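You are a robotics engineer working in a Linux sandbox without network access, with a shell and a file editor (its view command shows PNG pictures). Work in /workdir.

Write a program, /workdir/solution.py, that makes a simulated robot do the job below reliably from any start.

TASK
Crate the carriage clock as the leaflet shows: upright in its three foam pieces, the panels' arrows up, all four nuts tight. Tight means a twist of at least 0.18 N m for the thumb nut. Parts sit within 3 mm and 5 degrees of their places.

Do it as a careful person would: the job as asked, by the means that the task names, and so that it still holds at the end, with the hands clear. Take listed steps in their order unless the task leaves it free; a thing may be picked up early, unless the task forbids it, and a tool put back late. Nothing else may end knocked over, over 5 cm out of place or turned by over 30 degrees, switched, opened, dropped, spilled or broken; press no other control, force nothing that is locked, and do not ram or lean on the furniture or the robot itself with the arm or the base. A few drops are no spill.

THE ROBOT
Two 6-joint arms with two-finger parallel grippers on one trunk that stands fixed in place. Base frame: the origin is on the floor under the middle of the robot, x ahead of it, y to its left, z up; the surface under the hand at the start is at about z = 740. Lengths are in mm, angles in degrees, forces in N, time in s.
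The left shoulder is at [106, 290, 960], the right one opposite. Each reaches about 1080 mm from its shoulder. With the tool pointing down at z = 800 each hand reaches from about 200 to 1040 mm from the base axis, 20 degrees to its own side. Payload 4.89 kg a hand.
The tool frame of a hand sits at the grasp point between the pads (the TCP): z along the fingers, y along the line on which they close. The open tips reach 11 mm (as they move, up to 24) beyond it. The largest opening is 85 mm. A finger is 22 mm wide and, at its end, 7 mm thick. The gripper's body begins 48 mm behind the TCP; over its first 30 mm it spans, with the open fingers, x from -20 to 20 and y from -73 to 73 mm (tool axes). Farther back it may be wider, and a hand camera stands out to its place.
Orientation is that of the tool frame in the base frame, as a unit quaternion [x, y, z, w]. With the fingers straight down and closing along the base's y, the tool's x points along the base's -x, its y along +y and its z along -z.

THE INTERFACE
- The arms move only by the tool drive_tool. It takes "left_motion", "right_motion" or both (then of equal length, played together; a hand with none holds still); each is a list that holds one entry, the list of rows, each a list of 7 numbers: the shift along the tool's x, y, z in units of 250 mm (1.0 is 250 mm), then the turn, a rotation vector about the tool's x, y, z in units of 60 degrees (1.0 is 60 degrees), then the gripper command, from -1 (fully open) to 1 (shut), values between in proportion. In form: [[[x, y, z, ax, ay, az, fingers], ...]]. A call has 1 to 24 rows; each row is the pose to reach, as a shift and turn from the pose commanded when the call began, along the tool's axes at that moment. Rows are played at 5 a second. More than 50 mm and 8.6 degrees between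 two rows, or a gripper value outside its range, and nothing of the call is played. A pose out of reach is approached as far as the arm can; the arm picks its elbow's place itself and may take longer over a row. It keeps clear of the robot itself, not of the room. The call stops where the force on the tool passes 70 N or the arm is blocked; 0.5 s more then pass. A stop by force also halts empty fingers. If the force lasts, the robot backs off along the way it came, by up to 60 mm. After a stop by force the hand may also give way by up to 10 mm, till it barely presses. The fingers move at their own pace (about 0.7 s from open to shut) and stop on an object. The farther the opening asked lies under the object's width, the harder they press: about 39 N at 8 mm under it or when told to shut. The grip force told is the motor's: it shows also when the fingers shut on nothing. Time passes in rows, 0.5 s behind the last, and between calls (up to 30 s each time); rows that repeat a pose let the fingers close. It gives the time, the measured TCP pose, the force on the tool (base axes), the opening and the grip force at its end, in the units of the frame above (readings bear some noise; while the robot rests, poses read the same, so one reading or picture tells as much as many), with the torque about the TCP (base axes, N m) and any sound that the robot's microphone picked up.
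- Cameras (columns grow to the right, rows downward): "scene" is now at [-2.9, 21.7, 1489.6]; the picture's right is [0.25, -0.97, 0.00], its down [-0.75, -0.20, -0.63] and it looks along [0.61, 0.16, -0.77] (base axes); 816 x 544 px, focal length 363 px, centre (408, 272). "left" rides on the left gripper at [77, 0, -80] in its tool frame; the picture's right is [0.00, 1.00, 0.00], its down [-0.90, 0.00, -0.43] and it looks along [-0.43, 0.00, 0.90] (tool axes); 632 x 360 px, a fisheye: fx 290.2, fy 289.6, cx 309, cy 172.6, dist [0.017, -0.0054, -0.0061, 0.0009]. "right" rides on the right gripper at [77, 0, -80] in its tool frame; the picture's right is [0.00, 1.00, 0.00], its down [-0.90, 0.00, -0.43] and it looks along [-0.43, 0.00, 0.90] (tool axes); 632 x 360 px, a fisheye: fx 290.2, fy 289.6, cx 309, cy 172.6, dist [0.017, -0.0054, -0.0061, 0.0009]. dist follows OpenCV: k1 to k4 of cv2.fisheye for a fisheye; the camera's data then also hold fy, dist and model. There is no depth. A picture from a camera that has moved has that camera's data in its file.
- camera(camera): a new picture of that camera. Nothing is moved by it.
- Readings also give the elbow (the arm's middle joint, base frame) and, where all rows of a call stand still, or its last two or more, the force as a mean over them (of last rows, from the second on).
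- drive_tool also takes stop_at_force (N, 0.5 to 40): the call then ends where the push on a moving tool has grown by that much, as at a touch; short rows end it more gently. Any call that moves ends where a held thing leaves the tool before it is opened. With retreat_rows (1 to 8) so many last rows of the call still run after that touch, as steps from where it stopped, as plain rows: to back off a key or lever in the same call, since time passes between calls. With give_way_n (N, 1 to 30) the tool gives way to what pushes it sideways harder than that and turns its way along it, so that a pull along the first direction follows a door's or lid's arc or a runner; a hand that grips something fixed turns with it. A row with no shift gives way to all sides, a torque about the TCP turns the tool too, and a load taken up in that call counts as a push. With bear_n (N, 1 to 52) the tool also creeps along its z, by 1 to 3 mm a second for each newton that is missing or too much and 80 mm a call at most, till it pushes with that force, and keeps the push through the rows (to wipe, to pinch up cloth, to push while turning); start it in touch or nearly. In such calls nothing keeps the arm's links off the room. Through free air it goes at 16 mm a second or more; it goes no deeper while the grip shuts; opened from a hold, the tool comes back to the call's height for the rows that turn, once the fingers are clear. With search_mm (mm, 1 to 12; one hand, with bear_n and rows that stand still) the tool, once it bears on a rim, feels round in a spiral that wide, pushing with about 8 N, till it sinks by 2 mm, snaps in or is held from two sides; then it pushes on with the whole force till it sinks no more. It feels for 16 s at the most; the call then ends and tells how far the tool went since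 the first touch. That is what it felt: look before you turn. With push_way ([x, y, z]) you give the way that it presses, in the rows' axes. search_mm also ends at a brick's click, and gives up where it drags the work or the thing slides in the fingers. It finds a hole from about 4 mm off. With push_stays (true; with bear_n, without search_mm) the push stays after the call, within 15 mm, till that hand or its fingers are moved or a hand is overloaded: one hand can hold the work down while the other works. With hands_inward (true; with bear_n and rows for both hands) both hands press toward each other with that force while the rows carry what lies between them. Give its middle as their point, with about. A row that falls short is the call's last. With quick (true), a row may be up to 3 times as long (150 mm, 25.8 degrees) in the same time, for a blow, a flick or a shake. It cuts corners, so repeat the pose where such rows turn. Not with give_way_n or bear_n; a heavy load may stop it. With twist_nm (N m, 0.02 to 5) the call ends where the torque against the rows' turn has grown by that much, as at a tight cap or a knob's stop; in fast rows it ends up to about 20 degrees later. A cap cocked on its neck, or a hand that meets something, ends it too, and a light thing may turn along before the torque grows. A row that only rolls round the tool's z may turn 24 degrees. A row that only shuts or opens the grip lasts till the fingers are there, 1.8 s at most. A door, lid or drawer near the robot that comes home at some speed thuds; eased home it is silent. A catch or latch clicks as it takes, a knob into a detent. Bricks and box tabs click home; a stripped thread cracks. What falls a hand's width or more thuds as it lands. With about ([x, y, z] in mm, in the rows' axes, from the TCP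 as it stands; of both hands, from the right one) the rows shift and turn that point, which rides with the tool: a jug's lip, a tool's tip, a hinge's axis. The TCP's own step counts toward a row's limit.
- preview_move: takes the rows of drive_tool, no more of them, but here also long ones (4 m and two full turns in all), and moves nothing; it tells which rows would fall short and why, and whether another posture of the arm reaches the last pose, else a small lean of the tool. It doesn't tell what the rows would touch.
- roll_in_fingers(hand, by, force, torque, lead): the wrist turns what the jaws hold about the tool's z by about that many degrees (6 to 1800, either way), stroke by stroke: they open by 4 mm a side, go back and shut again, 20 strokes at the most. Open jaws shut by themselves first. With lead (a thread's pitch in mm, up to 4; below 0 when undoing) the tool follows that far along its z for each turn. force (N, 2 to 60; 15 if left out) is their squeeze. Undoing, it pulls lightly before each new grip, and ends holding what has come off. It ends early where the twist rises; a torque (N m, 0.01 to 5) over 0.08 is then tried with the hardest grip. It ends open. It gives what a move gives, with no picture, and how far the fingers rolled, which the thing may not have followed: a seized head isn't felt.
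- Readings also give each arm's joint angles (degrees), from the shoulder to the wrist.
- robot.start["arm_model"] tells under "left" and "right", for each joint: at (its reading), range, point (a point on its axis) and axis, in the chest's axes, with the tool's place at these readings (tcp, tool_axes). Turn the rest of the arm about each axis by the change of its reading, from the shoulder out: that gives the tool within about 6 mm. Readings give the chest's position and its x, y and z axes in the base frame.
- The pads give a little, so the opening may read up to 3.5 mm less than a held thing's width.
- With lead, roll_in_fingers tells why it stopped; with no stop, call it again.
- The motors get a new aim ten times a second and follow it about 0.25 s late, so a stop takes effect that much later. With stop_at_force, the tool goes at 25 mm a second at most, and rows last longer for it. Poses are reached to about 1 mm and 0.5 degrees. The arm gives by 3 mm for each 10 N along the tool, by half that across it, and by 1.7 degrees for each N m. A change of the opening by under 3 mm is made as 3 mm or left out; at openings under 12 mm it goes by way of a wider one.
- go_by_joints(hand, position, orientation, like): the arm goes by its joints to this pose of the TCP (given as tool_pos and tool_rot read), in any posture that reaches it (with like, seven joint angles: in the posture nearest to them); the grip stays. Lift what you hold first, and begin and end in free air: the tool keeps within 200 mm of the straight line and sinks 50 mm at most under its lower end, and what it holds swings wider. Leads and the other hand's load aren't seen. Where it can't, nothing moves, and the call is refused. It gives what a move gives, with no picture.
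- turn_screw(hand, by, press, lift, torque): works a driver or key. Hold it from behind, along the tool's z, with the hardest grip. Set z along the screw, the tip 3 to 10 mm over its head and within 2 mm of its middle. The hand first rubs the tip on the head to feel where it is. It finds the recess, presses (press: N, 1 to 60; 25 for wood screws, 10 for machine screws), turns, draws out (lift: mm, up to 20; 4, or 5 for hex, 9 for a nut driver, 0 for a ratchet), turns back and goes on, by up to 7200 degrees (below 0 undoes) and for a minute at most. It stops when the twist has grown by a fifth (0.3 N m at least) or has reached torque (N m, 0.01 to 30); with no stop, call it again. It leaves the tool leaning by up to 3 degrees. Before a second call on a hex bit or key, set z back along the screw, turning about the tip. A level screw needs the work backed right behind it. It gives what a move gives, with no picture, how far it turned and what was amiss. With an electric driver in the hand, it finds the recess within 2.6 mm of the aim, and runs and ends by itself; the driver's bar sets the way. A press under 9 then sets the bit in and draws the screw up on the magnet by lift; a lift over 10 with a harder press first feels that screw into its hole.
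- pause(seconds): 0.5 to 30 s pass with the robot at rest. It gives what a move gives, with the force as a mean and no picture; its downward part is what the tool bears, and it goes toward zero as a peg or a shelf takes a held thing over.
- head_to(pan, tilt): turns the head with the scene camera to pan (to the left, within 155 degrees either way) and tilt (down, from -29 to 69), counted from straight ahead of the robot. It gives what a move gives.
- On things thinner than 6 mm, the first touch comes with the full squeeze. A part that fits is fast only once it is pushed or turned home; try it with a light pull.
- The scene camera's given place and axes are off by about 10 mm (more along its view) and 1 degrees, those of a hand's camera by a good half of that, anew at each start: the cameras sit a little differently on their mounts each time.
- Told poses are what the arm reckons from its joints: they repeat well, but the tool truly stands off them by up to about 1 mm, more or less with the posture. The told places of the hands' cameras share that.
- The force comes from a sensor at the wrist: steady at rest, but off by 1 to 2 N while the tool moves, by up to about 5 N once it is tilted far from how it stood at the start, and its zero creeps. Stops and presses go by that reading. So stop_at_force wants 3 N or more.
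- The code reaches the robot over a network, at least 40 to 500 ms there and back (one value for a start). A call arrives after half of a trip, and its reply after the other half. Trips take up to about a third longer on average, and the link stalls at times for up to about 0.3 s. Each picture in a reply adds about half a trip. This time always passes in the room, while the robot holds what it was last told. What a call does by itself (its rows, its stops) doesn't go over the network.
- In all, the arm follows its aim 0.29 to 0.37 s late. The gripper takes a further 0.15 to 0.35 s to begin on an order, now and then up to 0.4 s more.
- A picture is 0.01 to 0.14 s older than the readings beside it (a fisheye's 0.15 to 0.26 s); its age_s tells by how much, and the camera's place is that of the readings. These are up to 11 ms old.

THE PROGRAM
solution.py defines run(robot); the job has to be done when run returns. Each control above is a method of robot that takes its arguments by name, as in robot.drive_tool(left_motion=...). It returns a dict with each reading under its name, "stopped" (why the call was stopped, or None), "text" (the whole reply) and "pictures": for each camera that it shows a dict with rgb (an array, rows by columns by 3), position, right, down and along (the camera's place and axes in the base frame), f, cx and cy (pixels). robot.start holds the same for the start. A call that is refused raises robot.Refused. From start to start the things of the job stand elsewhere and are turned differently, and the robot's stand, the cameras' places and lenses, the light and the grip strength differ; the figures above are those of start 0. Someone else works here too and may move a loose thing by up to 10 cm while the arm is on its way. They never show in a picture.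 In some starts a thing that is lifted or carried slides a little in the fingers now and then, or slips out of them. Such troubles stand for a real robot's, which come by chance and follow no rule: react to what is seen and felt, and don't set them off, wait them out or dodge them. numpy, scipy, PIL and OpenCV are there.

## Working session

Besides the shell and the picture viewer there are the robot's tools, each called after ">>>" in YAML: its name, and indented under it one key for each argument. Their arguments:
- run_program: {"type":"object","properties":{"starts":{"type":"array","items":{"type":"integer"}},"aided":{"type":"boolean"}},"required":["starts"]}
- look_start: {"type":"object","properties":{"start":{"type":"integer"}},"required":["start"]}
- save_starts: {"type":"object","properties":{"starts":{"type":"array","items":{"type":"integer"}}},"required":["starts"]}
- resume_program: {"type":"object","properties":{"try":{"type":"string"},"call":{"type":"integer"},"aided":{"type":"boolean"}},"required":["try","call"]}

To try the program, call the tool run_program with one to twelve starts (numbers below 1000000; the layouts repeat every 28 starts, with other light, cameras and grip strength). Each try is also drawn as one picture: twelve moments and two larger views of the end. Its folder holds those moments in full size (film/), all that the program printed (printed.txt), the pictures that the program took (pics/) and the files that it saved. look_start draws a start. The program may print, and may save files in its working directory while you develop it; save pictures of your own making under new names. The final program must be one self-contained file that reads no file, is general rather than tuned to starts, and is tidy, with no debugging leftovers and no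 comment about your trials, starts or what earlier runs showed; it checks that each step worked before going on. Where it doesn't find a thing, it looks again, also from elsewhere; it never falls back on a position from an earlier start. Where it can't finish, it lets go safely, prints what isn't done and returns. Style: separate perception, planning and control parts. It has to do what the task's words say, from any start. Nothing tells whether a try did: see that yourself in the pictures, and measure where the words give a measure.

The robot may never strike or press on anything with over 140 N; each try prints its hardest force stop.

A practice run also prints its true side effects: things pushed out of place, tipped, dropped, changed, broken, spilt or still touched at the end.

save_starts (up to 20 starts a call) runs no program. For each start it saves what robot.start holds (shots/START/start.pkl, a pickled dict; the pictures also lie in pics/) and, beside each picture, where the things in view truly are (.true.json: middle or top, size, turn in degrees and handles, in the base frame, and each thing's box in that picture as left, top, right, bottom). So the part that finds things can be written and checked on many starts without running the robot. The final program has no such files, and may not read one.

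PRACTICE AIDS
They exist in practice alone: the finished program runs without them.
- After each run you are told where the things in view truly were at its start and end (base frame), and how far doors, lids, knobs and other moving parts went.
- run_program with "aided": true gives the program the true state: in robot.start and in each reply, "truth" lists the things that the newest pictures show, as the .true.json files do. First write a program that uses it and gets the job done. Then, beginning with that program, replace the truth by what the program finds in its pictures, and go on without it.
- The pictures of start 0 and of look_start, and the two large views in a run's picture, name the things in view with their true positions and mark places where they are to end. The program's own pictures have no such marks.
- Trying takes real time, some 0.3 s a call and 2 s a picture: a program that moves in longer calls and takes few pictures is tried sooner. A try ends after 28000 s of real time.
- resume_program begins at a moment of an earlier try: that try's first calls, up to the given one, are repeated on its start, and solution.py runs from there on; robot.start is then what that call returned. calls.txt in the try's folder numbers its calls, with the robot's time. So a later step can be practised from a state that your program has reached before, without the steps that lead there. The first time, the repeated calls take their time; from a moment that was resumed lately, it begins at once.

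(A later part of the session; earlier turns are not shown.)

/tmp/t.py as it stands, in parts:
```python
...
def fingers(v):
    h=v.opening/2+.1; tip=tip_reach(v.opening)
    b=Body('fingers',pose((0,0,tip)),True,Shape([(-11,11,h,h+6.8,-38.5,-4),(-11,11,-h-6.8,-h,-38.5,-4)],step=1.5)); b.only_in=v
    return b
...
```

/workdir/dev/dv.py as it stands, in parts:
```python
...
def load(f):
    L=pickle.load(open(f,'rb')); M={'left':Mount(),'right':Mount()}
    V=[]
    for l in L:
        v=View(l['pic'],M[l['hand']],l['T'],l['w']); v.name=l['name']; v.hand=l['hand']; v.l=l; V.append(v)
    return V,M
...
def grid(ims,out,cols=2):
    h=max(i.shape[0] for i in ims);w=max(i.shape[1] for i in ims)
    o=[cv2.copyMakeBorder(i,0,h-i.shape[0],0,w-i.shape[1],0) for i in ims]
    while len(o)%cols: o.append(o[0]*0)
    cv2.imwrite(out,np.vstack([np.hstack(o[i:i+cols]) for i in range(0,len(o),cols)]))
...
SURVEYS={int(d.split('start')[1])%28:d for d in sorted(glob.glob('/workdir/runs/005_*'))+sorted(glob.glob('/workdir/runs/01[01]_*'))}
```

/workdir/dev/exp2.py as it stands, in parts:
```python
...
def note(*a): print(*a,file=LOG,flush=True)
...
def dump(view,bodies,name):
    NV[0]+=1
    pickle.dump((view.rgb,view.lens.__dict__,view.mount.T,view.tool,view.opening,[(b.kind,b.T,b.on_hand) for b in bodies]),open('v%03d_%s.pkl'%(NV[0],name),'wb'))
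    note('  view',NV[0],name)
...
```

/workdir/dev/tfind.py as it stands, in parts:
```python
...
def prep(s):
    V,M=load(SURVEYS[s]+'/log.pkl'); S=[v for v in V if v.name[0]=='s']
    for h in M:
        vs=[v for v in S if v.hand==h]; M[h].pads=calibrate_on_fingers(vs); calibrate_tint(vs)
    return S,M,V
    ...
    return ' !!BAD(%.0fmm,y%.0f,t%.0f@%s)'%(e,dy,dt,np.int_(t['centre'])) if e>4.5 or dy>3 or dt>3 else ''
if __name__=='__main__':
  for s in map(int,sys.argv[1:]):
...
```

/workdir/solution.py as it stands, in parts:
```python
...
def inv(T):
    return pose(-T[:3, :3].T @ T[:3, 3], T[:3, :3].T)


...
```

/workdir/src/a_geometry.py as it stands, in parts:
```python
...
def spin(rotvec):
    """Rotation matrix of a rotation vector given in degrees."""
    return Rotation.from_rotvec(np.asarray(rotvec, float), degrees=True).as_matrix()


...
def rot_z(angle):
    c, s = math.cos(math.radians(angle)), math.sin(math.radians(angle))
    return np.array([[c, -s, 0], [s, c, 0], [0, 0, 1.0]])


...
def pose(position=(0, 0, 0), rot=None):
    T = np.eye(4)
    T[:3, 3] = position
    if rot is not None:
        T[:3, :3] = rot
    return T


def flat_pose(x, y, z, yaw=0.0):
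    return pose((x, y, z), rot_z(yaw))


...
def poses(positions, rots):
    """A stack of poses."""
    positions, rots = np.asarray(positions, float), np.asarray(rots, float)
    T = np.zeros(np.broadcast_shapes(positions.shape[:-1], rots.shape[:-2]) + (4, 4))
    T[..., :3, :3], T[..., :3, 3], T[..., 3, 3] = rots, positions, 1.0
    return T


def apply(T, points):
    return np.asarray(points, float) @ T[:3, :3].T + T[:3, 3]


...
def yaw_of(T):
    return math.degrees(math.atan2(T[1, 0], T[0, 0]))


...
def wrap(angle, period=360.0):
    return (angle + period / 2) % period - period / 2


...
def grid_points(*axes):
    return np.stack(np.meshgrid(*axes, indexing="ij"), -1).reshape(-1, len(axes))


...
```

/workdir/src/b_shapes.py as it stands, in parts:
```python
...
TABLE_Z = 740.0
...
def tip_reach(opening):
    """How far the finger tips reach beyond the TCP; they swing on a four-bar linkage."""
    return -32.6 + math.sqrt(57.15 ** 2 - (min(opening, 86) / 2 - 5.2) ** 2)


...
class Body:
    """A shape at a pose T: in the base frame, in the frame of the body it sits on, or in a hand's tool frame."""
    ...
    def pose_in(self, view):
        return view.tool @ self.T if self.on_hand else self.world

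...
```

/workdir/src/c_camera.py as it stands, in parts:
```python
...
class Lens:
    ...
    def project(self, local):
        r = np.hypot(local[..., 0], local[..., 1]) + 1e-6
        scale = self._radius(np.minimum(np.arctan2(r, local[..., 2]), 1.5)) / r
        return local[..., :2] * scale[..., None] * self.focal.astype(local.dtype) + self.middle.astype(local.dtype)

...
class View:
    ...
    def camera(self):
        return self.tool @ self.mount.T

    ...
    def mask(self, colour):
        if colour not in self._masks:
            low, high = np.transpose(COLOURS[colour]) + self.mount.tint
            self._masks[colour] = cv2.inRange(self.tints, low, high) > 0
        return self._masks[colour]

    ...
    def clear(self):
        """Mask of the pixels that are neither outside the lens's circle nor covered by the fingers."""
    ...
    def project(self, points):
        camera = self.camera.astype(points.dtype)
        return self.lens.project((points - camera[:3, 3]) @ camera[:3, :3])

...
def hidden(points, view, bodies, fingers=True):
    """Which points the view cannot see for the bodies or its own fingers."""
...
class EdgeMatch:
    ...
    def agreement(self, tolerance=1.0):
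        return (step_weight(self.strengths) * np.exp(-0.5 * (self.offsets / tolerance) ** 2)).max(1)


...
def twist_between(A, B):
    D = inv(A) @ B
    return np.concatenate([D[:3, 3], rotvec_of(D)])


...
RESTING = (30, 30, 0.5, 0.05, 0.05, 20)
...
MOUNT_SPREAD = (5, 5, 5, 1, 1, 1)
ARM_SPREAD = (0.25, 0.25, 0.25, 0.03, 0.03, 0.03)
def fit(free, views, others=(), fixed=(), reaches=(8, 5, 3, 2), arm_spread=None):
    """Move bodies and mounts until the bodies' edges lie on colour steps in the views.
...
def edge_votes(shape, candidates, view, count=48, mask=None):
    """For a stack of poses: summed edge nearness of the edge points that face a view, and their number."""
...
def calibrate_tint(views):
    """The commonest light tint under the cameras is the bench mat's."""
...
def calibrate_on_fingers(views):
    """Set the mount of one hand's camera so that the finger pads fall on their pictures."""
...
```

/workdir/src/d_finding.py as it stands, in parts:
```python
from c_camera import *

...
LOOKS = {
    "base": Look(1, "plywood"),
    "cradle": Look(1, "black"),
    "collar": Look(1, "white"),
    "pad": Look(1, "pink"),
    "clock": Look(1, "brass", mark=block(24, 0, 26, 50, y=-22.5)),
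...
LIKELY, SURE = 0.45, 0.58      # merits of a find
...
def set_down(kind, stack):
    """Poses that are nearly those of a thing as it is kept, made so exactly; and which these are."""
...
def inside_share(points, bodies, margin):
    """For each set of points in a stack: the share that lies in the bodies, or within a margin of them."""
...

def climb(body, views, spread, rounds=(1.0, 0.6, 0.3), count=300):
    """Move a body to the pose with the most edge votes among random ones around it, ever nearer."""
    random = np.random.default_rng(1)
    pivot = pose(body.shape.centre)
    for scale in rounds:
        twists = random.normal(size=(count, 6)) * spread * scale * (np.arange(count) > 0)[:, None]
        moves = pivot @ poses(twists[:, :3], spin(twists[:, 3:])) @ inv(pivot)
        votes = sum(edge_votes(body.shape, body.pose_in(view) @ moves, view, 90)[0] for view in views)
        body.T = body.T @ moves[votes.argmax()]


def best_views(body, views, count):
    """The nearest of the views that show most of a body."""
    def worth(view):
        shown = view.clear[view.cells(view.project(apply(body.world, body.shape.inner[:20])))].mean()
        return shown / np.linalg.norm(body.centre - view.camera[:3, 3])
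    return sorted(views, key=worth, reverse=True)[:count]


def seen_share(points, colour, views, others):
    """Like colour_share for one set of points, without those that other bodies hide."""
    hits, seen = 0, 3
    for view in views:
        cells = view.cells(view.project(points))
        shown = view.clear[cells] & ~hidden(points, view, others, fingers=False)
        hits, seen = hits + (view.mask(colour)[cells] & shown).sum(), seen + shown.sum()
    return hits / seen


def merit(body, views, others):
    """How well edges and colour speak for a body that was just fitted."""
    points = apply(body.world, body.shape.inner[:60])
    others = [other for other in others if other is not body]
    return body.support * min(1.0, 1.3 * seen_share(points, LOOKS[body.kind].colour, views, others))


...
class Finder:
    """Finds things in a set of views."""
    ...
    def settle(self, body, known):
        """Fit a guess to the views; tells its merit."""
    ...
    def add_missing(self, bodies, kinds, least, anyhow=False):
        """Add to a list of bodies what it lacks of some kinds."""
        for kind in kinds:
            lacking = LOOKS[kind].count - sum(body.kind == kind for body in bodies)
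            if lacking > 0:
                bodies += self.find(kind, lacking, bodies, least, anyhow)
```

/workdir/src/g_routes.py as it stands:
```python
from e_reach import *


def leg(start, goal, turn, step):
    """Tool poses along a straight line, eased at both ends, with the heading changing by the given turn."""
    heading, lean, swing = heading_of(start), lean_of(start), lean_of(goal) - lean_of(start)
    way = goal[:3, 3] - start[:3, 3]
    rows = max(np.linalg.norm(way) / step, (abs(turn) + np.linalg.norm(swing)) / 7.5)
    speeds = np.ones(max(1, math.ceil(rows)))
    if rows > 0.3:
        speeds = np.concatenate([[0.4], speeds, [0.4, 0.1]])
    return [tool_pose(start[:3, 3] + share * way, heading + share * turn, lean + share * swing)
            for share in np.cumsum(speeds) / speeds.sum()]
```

```bash
cd /workdir; cp -r src /tmp/src_old; mv src/e_reach.py src/f_reach.py; rm src/g_routes.py; mv src/h_control.py src/i_control.py
sed -i 's/^from c_camera import \*/from e_scene import */' src/f_reach.py
python - <<'E'
import re
p='/workdir/src/d_finding.py'; s=open(p).read()
old=s[s.index('def climb('):s.index('def best_views')]
new='''def climb(body, views, spread, rounds=(1.0, 0.6, 0.3), count=300, riders=()):
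    """Move a body to the pose with the most edge votes among random ones around it, ever nearer."""
    random = np.random.default_rng(1)
    pivot = pose(body.shape.centre)
    shapes = [(body.shape, pose())] + [(rider.shape, rider.T) for rider in riders]
    for scale in rounds:
        twists = random.normal(size=(count, 6)) * spread * scale * (np.arange(count) > 0)[:, None]
        moves = pivot @ poses(twists[:, :3], spin(twists[:, 3:])) @ inv(pivot)
        votes = sum(edge_votes(shape, body.pose_in(view) @ moves @ T, view, 90)[0]
                    for view in views for shape, T in shapes)
        body.T = body.T @ moves[votes.argmax()]


'''
s=s.replace(old,new)
s=s.replace('''    points = apply(body.world, body.shape.inner[:60])
    others = [other for other in others if other is not body]
    return body.support''','''    points = apply(body.pose_in(views[0]), body.shape.inner[:60])
    others = [other for other in others if other is not body]
    return body.support''')
open(p,'w').write(s)
E
cat > src/e_scene.py <<'E'
from d_finding import *


# ======================================================================
# Perception: what is known about the bench
# ======================================================================

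BENCH_GRID = (np.arange(300.0, 800, 10), np.arange(-500.0, 700, 10))
LARGE_KINDS = ("base", "cradle", "collar", "pad", "clock", "top", "bar")
SEEN = 0.42                                # the merit of a body that a close view confirms
SEATED = (0.8, 0.8, 0.5, 0.3, 0.3, 1.5)    # the play of a part in the crate
IN_FINGERS = (2, 0.4, 2, 0.5, 3, 0.7)      # and of a held one, in the tool's axes


def spread_in_hand(body, scale=1.0):
    """The covariance of a held body's pose: it can only slide and turn between the pads."""
    back = inv(body.T)
    carry = block_diag(back[:3, :3], back[:3, :3])
    carry[:3, 3:] = np.radians(np.cross(back[:3, 3], back[:3, :3].T).T)
    return carry @ np.diag(np.square(np.multiply(IN_FINGERS, scale))) @ carry.T


class Scene:
    """The bodies on the bench and in the crate, clutter that is none of them, and where the bench is bare."""

    def __init__(self):
        self.bodies = []
        self.clutter = np.zeros((0, 3))
        self.bare = np.zeros([len(axis) for axis in BENCH_GRID], bool)

    @property
    def base(self):
        return next((body for body in self.bodies if body.kind == "base"), None)

    def loose(self, kind):
        return [body for body in self.bodies if body.kind == kind and not body.sits_on]

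    def packed(self, *kinds):
        return [body for body in self.bodies if body.sits_on and (body.kind in kinds or not kinds)]

    def lacking(self, kind):
        return LOOKS[kind].count - sum(body.kind == kind for body in self.bodies)

    def without(self, *bodies):
        return [body for body in self.bodies if body not in bodies]

    def begin(self, views_by_hand):
        """Calibrate the hands' cameras on a first survey, and find what it shows."""
        pads, views = [], sum(views_by_hand, [])
        for own in views_by_hand:
            pads += calibrate_on_fingers(own)
            calibrate_tint(own)
        finder = Finder(views)
        finder.add_missing(self.bodies, LARGE_KINDS, SURE)
        free = {**{view.mount: MOUNT_SPREAD for view in views}, **{body: RESTING for body in self.bodies}}
        fit(free, views, fixed=pads, arm_spread=ARM_SPREAD, reaches=(4, 3, 2))
        self._find(finder)
        self._map(finder)

    def search(self, views, wanted=None):
        """Bring the loose things up to date with new views; a wanted kind is sought lying anyhow, too."""
        finder = Finder(views)
        for body in [body for body in self.bodies if body.kind != "base" and not body.sits_on]:
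            near = best_views(body, views, 4)
            if sum(shown_share(body, view, self.bodies) > 0.4 for view in near) >= 3:
                if finder.settle(body, self.bodies) < LIKELY - 0.1:
                    self.bodies.remove(body)
        self._find(finder)
        if wanted:
            finder.add_missing(self.bodies, [wanted], LIKELY, anyhow=True)
        self.clutter = self._unexplained(self.clutter)

    def _find(self, finder):
        had_base = self.base
        for least in (SURE, LIKELY):
            finder.add_missing(self.bodies, LOOKS, least)
        if self.base and not had_base or not self.packed():
            self._face_robot()

    def _face_robot(self):
        """The base looks the same from four sides: its front is the side that faces the robot."""
        if self.base:
            off = -90 - yaw_of(self.base.T)
            self.base.T = self.base.T @ pose(rot=rot_z(off - wrap(off, 90)))

    def _unexplained(self, points):
        return points[inside_share(points[:, None], self.bodies, 9.0) == 0]

    def _map(self, finder):
        lengths = np.linalg.norm(finder.lines[:, 1] - finder.lines[:, 0], axis=1)
        points = np.concatenate([np.linspace(*line, int(length / 6) + 2) for line, length in zip(finder.lines, lengths)]
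                                + [np.zeros((0, 3))])
        points = self._unexplained(points[points[:, 2] > TABLE_Z + 15])
        self.clutter = points[cKDTree(points).query_ball_point(points, 15, return_length=True) > 9]
        spots = grid_points(*BENCH_GRID, [TABLE_Z])
        hits, seen = np.zeros(len(spots)), np.zeros(len(spots))
        for view in finder.views:
            cells = view.cells(view.project(spots))
            shown = view.clear[cells] & (np.linalg.norm(spots[:, :2] - view.camera[:2, 3], axis=1) < 280)
            shown[shown] = ~hidden(spots[shown], view, self.bodies, fingers=False)
            hits, seen = hits + (view.mask("mat")[cells] & shown), seen + shown
        covered = inside_share(spots[:, None], self.bodies, 10.0) > 0
        self.bare = ndimage.binary_closing(((hits > 0.6 * seen) | covered).reshape(self.bare.shape))

    def bare_spots(self, radius):
        """Points of the bench that have nothing but the job's things within a radius."""
        room = ndimage.distance_transform_edt(self.bare, sampling=10.0)
        return grid_points(*BENCH_GRID, [TABLE_Z])[room.ravel() > radius]

    def track(self, part, views):
        """Refit a part to close views; tells whether they show it there or nearby."""
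        kept = not part.sits_on and set_down(part.kind, part.T[None])[1][0]
        spread = np.minimum(LOOKS[part.kind].spread if kept else (2, 2, 2, 2, 2, 2), 3)
        start, tried = part.T, []
        for width in (0, 1, 4):
            part.T = start
            if width:
                climb(part, views, np.where(spread < 2, spread, spread * width), (1.0, 0.5, 0.25, 0.12), 500)
            fit({part: spread}, views, self.bodies, reaches=(6, 4, 3, 2))
            tried.append((merit(part, views, self.bodies) - 0.02 * width, part.T))
            if tried[-1][0] > 0.7:
                break
        worth, found = max(tried, key=lambda t: t[0])
        part.T = found if worth > SEEN else start
        note("  track", part.kind, [round(t[0], 2) for t in tried], twist_between(start, found))  # dev
        return worth > SEEN

    def track_load(self, load, view):
        """Refit a held part; tells whether the view shows it in the fingers."""
        start, tried = load.T, []
        slips = grid_points((0, -5, 5, -10, 10), (0, 5, 10), (0, -6, 6, -12, 12, -20, 20))
        pivot = pose((0, 0, tip_reach(view.opening) - 10))
        stack = pivot @ poses(slips[:, [0, 0, 1]] * (1, 0, 1), spin(slips[:, 2:] * (0, 1, 0))) @ inv(pivot) @ start
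        votes = edge_votes(load.shape, view.tool @ stack, view, 200)[0]
        for guess in [start, *stack[np.argsort(-votes)[:3]]]:
            load.T = guess
            fit({load: spread_in_hand(load)}, [view], self.bodies, reaches=(10, 6, 3, 2))
            tried.append((merit(load, [view], self.bodies) - 0.04 * bool(tried), load.T))
            if tried[0][0] > 0.72:
                break
        worth, found = max(tried, key=lambda t: t[0])
        load.T = found if worth > SEEN else start
        note("  load", load.kind, [round(t[0], 2) for t in tried], twist_between(pose(), found @ inv(start)))  # dev
        return worth > SEEN

    def track_crate(self, views, load=None):
        """Refit the base and what is packed on it; tells whether the views show them there or nearby."""
        base, packed = self.base, self.packed()
        crate, others = [base] + packed, self.bodies + ([load] if load else [])
        base.T = flat_pose(*base.T[:2, 3], TABLE_Z, yaw_of(base.T))
        start, tried = [body.T for body in crate], []
        for width in (0, 1, 4):
            for body, T in zip(crate, start):
                body.T = T
            if width:
                climb(base, views, np.multiply((4, 4, 0, 0, 0, 2), width), (1.0, 0.5, 0.25, 0.12), 400,
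                      self.packed("post", "top", "bar"))
            free = {base: (2, 2, 0.5, 0.08, 0.08, 1), **{part: SEATED for part in packed}}
            matches = fit(free, views, others, reaches=(5, 3, 2))
            votes = np.concatenate([match.agreement() for match in matches] + [np.zeros(10)])
            tried.append((votes.mean() - 0.02 * width, [body.T for body in crate]))
            if tried[0][0] > 0.58:
                break
        worth, found = max(tried, key=lambda t: t[0])
        for body, T in zip(crate, found if worth > SEEN else start):
            body.T = T
        note("  crate", [round(t[0], 2) for t in tried], len(votes), twist_between(start[0], found[0]))  # dev
        return worth > SEEN
E
python - <<'E'
p='/workdir/src/d_finding.py'; s=open(p).read()
s=s.replace('''def seen_share(points''','''def shown_share(body, view, others):
    """How much of a body a view should show."""
    points = apply(body.world, body.shape.inner[:30])
    others = [other for other in others if other is not body]
    return (view.clear[view.cells(view.project(points))] & ~hidden(points, view, others, fingers=False)).mean()


def seen_share(points''')
open(p,'w').write(s)
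E
cat > dev/tscene.py <<'E'
"""tscene.py layouts: run Scene.begin on stored surveys, save /tmp/scene{n}.pkl, draw maps"""
from dv import *
import e_scene
from e_scene import *
e_scene.note=lambda *a:None
def draw(sc,name=''):
    k=0.55; im=np.full((int(800*k),int(1500*k),3),60,np.uint8)
    px=lambda p:np.int32(np.stack([(850-p[...,1])*k,(1100-p[...,0])*k],-1))
    for p in sc.bare_spots(0): cv2.circle(im,tuple(map(int,px(p))),2,(90,110,90),-1)
    for p in sc.bare_spots(40): cv2.circle(im,tuple(map(int,px(p))),2,(90,170,90),-1)
    for b in sc.bodies: cv2.polylines(im,[cv2.convexHull(px(b.corners))],True,(255,255,255),1)
    c=sc.clutter[np.argsort(sc.clutter[:,2])]
    for p in c:
        col=cv2.applyColorMap(np.uint8([[np.clip((p[2]-740)*255/300,0,255)]]),cv2.COLORMAP_JET)[0,0]
        cv2.circle(im,tuple(map(int,px(p))),1,tuple(map(int,col)),-1)
    cv2.putText(im,str(name),(5,20),0,.7,(0,255,255),2)
    return im
def load_scene(s):
    bs,cl,bare=pickle.load(open('/workdir/dev/scenes/%d.pkl'%s,'rb')); sc=Scene(); sc.bodies=[Body(k,T) for k,T in bs]; sc.clutter,sc.bare=cl,bare
    return sc
if __name__=='__main__':
  for s in map(int,sys.argv[1:]):
    t0=time.time(); V,M=load(SURVEYS[s]+'/log.pkl'); S=[v for v in V if v.name[0]=='s']
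    sc=Scene(); sc.begin([[v for v in S if v.hand==h] for h in M])
    print(s,'%.0fs'%(time.time()-t0),{k:sc.lacking(k) for k in LOOKS if sc.lacking(k)},len(sc.clutter),flush=True)
    pickle.dump(([(b.kind,b.T) for b in sc.bodies],sc.clutter,sc.bare),open('/workdir/dev/scenes/%d.pkl'%s,'wb'))
E
mkdir -p dev/scenes; (dev/py dev/tscene.py 0 1 2 3 4 5 6 7 8 9 10 11 12 13 > /tmp/s1.txt 2>&1 &) ; dev/py dev/tscene.py 14 15 16 17 18 19 20 21 22 23 24 25 26 27 > /tmp/s2.txt 2>&1; cat /tmp/s1.txt /tmp/s2.txt
```

```text
0 40s {'rack': 1, 'nut': 1} 8977
1 28s {} 8952
2 42s {'pad': 1} 11139
3 28s {} 6555
4 30s {} 9717
5 27s {} 8067
6 23s {} 4234
7 24s {} 7171
8 34s {'panel': 1} 7593
9 26s {} 7138
10 35s {'panel': 1} 11670
11 29s {} 5844
12 29s {} 6915
14 37s {'nut': 1} 4111
15 27s {} 7740
16 34s {'nut': 1} 7481
17 26s {} 6192
18 35s {'post': 1} 7551
19 24s {} 5912
20 25s {} 8865
21 29s {'panel': 1} 9296
22 32s {'panel': 2} 12359
23 33s {'post': 2} 12172
24 32s {'clock': 1, 'nut': 1} 9594
25 30s {} 11130
26 29s {'nut': 1} 9830
27 28s {'panel': 2} 9643
```

```bash
cd /workdir; cat /tmp/s1.txt | tail -2; ls dev/scenes | wc -l
dev/py -c "
from tscene import *
grid([draw(load_scene(s),s) for s in (0,2,6,14,18,23)],'/tmp/a.png',2)"
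```

```text
12 29s {} 6915
13 27s {} 7419
28
```

View /tmp/a.png

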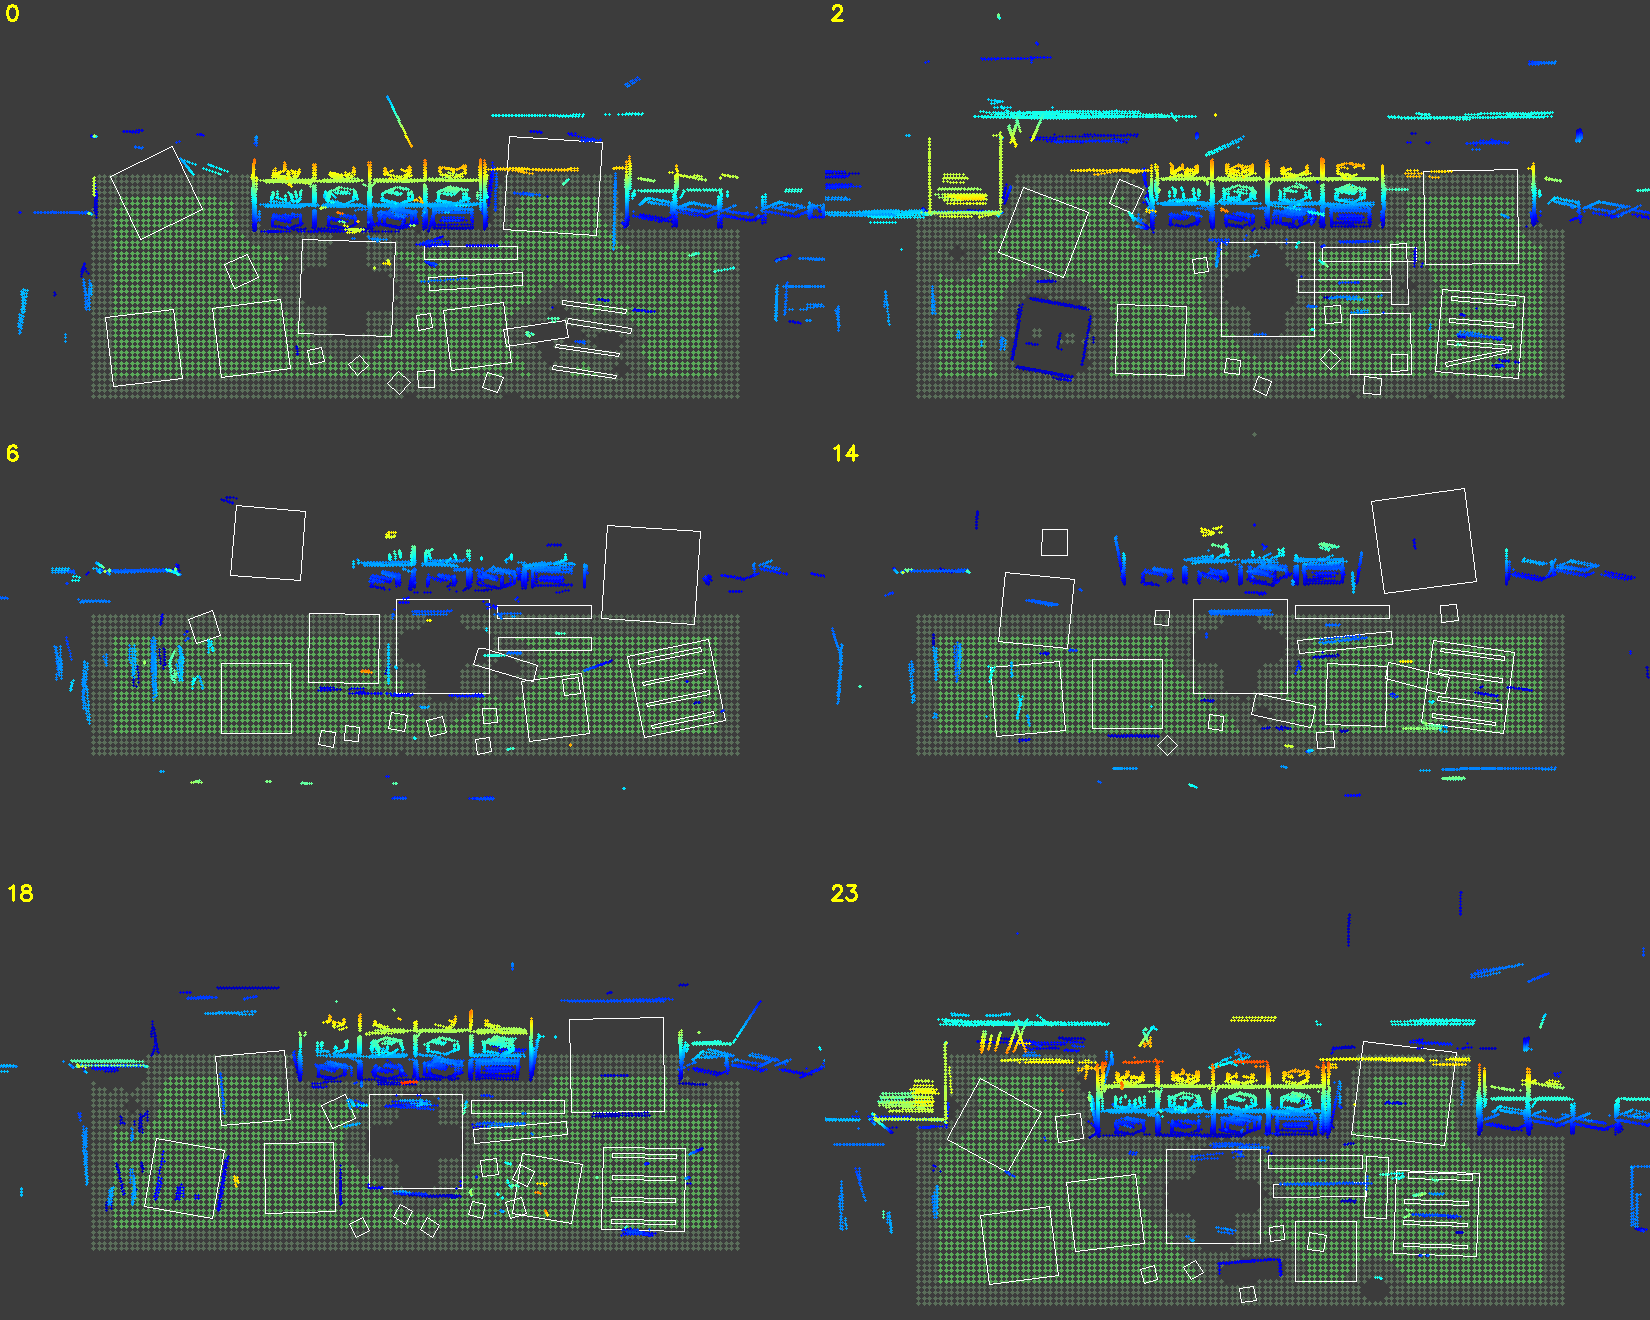

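```bash
cd /workdir; grep -A3 -E 'roll_|bear' runs/009_start9/log.txt | cut -c1-420 | head -30; dev/py -c "
import pickle
s=pickle.load(open('/workdir/runs/010_start12/start.pkl','rb'))
print([k for k in s]); print(s['arm_model']['right'])"
```

```text
['stopped', 'text', 't', 'left_tool_pos', 'left_tool_rot', 'left_force', 'left_ft_torque', 'left_grip_width', 'left_finger_force', 'left_joint angles', 'left_elbow', 'right_tool_pos', 'right_tool_rot', 'right_force', 'right_ft_torque', 'right_grip_width', 'right_finger_force', 'right_joint angles', 'right_elbow', 'chest position', 'chest axes', 'head pan, tilt', 'truth', 'arm_model']
{'at': [-1.89, 0.99, 0.0, 108.41, 109.4, 90.03, -1.91], 'range': [[-170.0, 170.0], [-95.0, 112.0], [0.0, 0.0], [2.0, 164.0], [-66.0, 273.0], [-170.0, 170.0], [-175.0, 175.0]], 'point': [[60.0, -420.0, 0.0], [64.5, -282.1, 0.0], [64.5, -282.1, 0.0], [67.5, -413.2, 424.9], [437.1, -425.4, 294.8], [441.3, -298.5, 294.8], [541.2, -301.8, 194.8]], 'axis': [[0.0, 0.0, 1.0], [0.0329, 0.9995, 0.0], [0.0, 0.0, 0.0], [0.0329, 0.9995, 0.0], [-0.0329, -0.9995, 0.0], [-0.9995, 0.0329, -0.0001], [0.0001, -0.0005, -1.0]], 'slides': [False, False, False, False, False, False, False], 'tcp': [541.2, -301.9, 52.7], 'tool_axes': [[-1.0, -0.0005, -0.0001], [-0.0005, 1.0, -0.0005], [0.0001, -0.0005, -1.0]]}grep: runs/009_start9/log.txt: No such file or directory
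```

```bash
cd /workdir; ls runs/009_start9 runs/008_start9 | head -30; grep -h -E -i 'roll|stroke' runs/00[89]_start9/printed.txt runs/008_start9/log.txt 2>/dev/null | cut -c1-500 | head -14
```

```text
runs/008_start9:
calls.txt
film
film.png
pics
printed.txt
solution.py

runs/009_start9:
calls.txt
film
film.png
pics
printed.txt
solution.py
roll 318.5 [505.1, 162.5, 924.9] F [0.4, 0.0, -0.2] M [-0.05, 0.05, 0.0] w 40.8 q6 15.6 ['fingers rolled: 360.0', 'strokes: 4']
roll 349.7 [505.5, 163.6, 924.0] F [0.1, 0.2, -0.1] M [-0.06, -0.01, -0.02] w 40.4 q6 16.3 ['fingers rolled: 360.0', 'strokes: 4']
roll 380.8 [504.8, 164.8, 923.6] F [0.8, 0.0, 0.4] M [-0.02, 0.11, -0.02] w 40.0 q6 16.5 ['fingers rolled: 360.0', 'strokes: 4']
```

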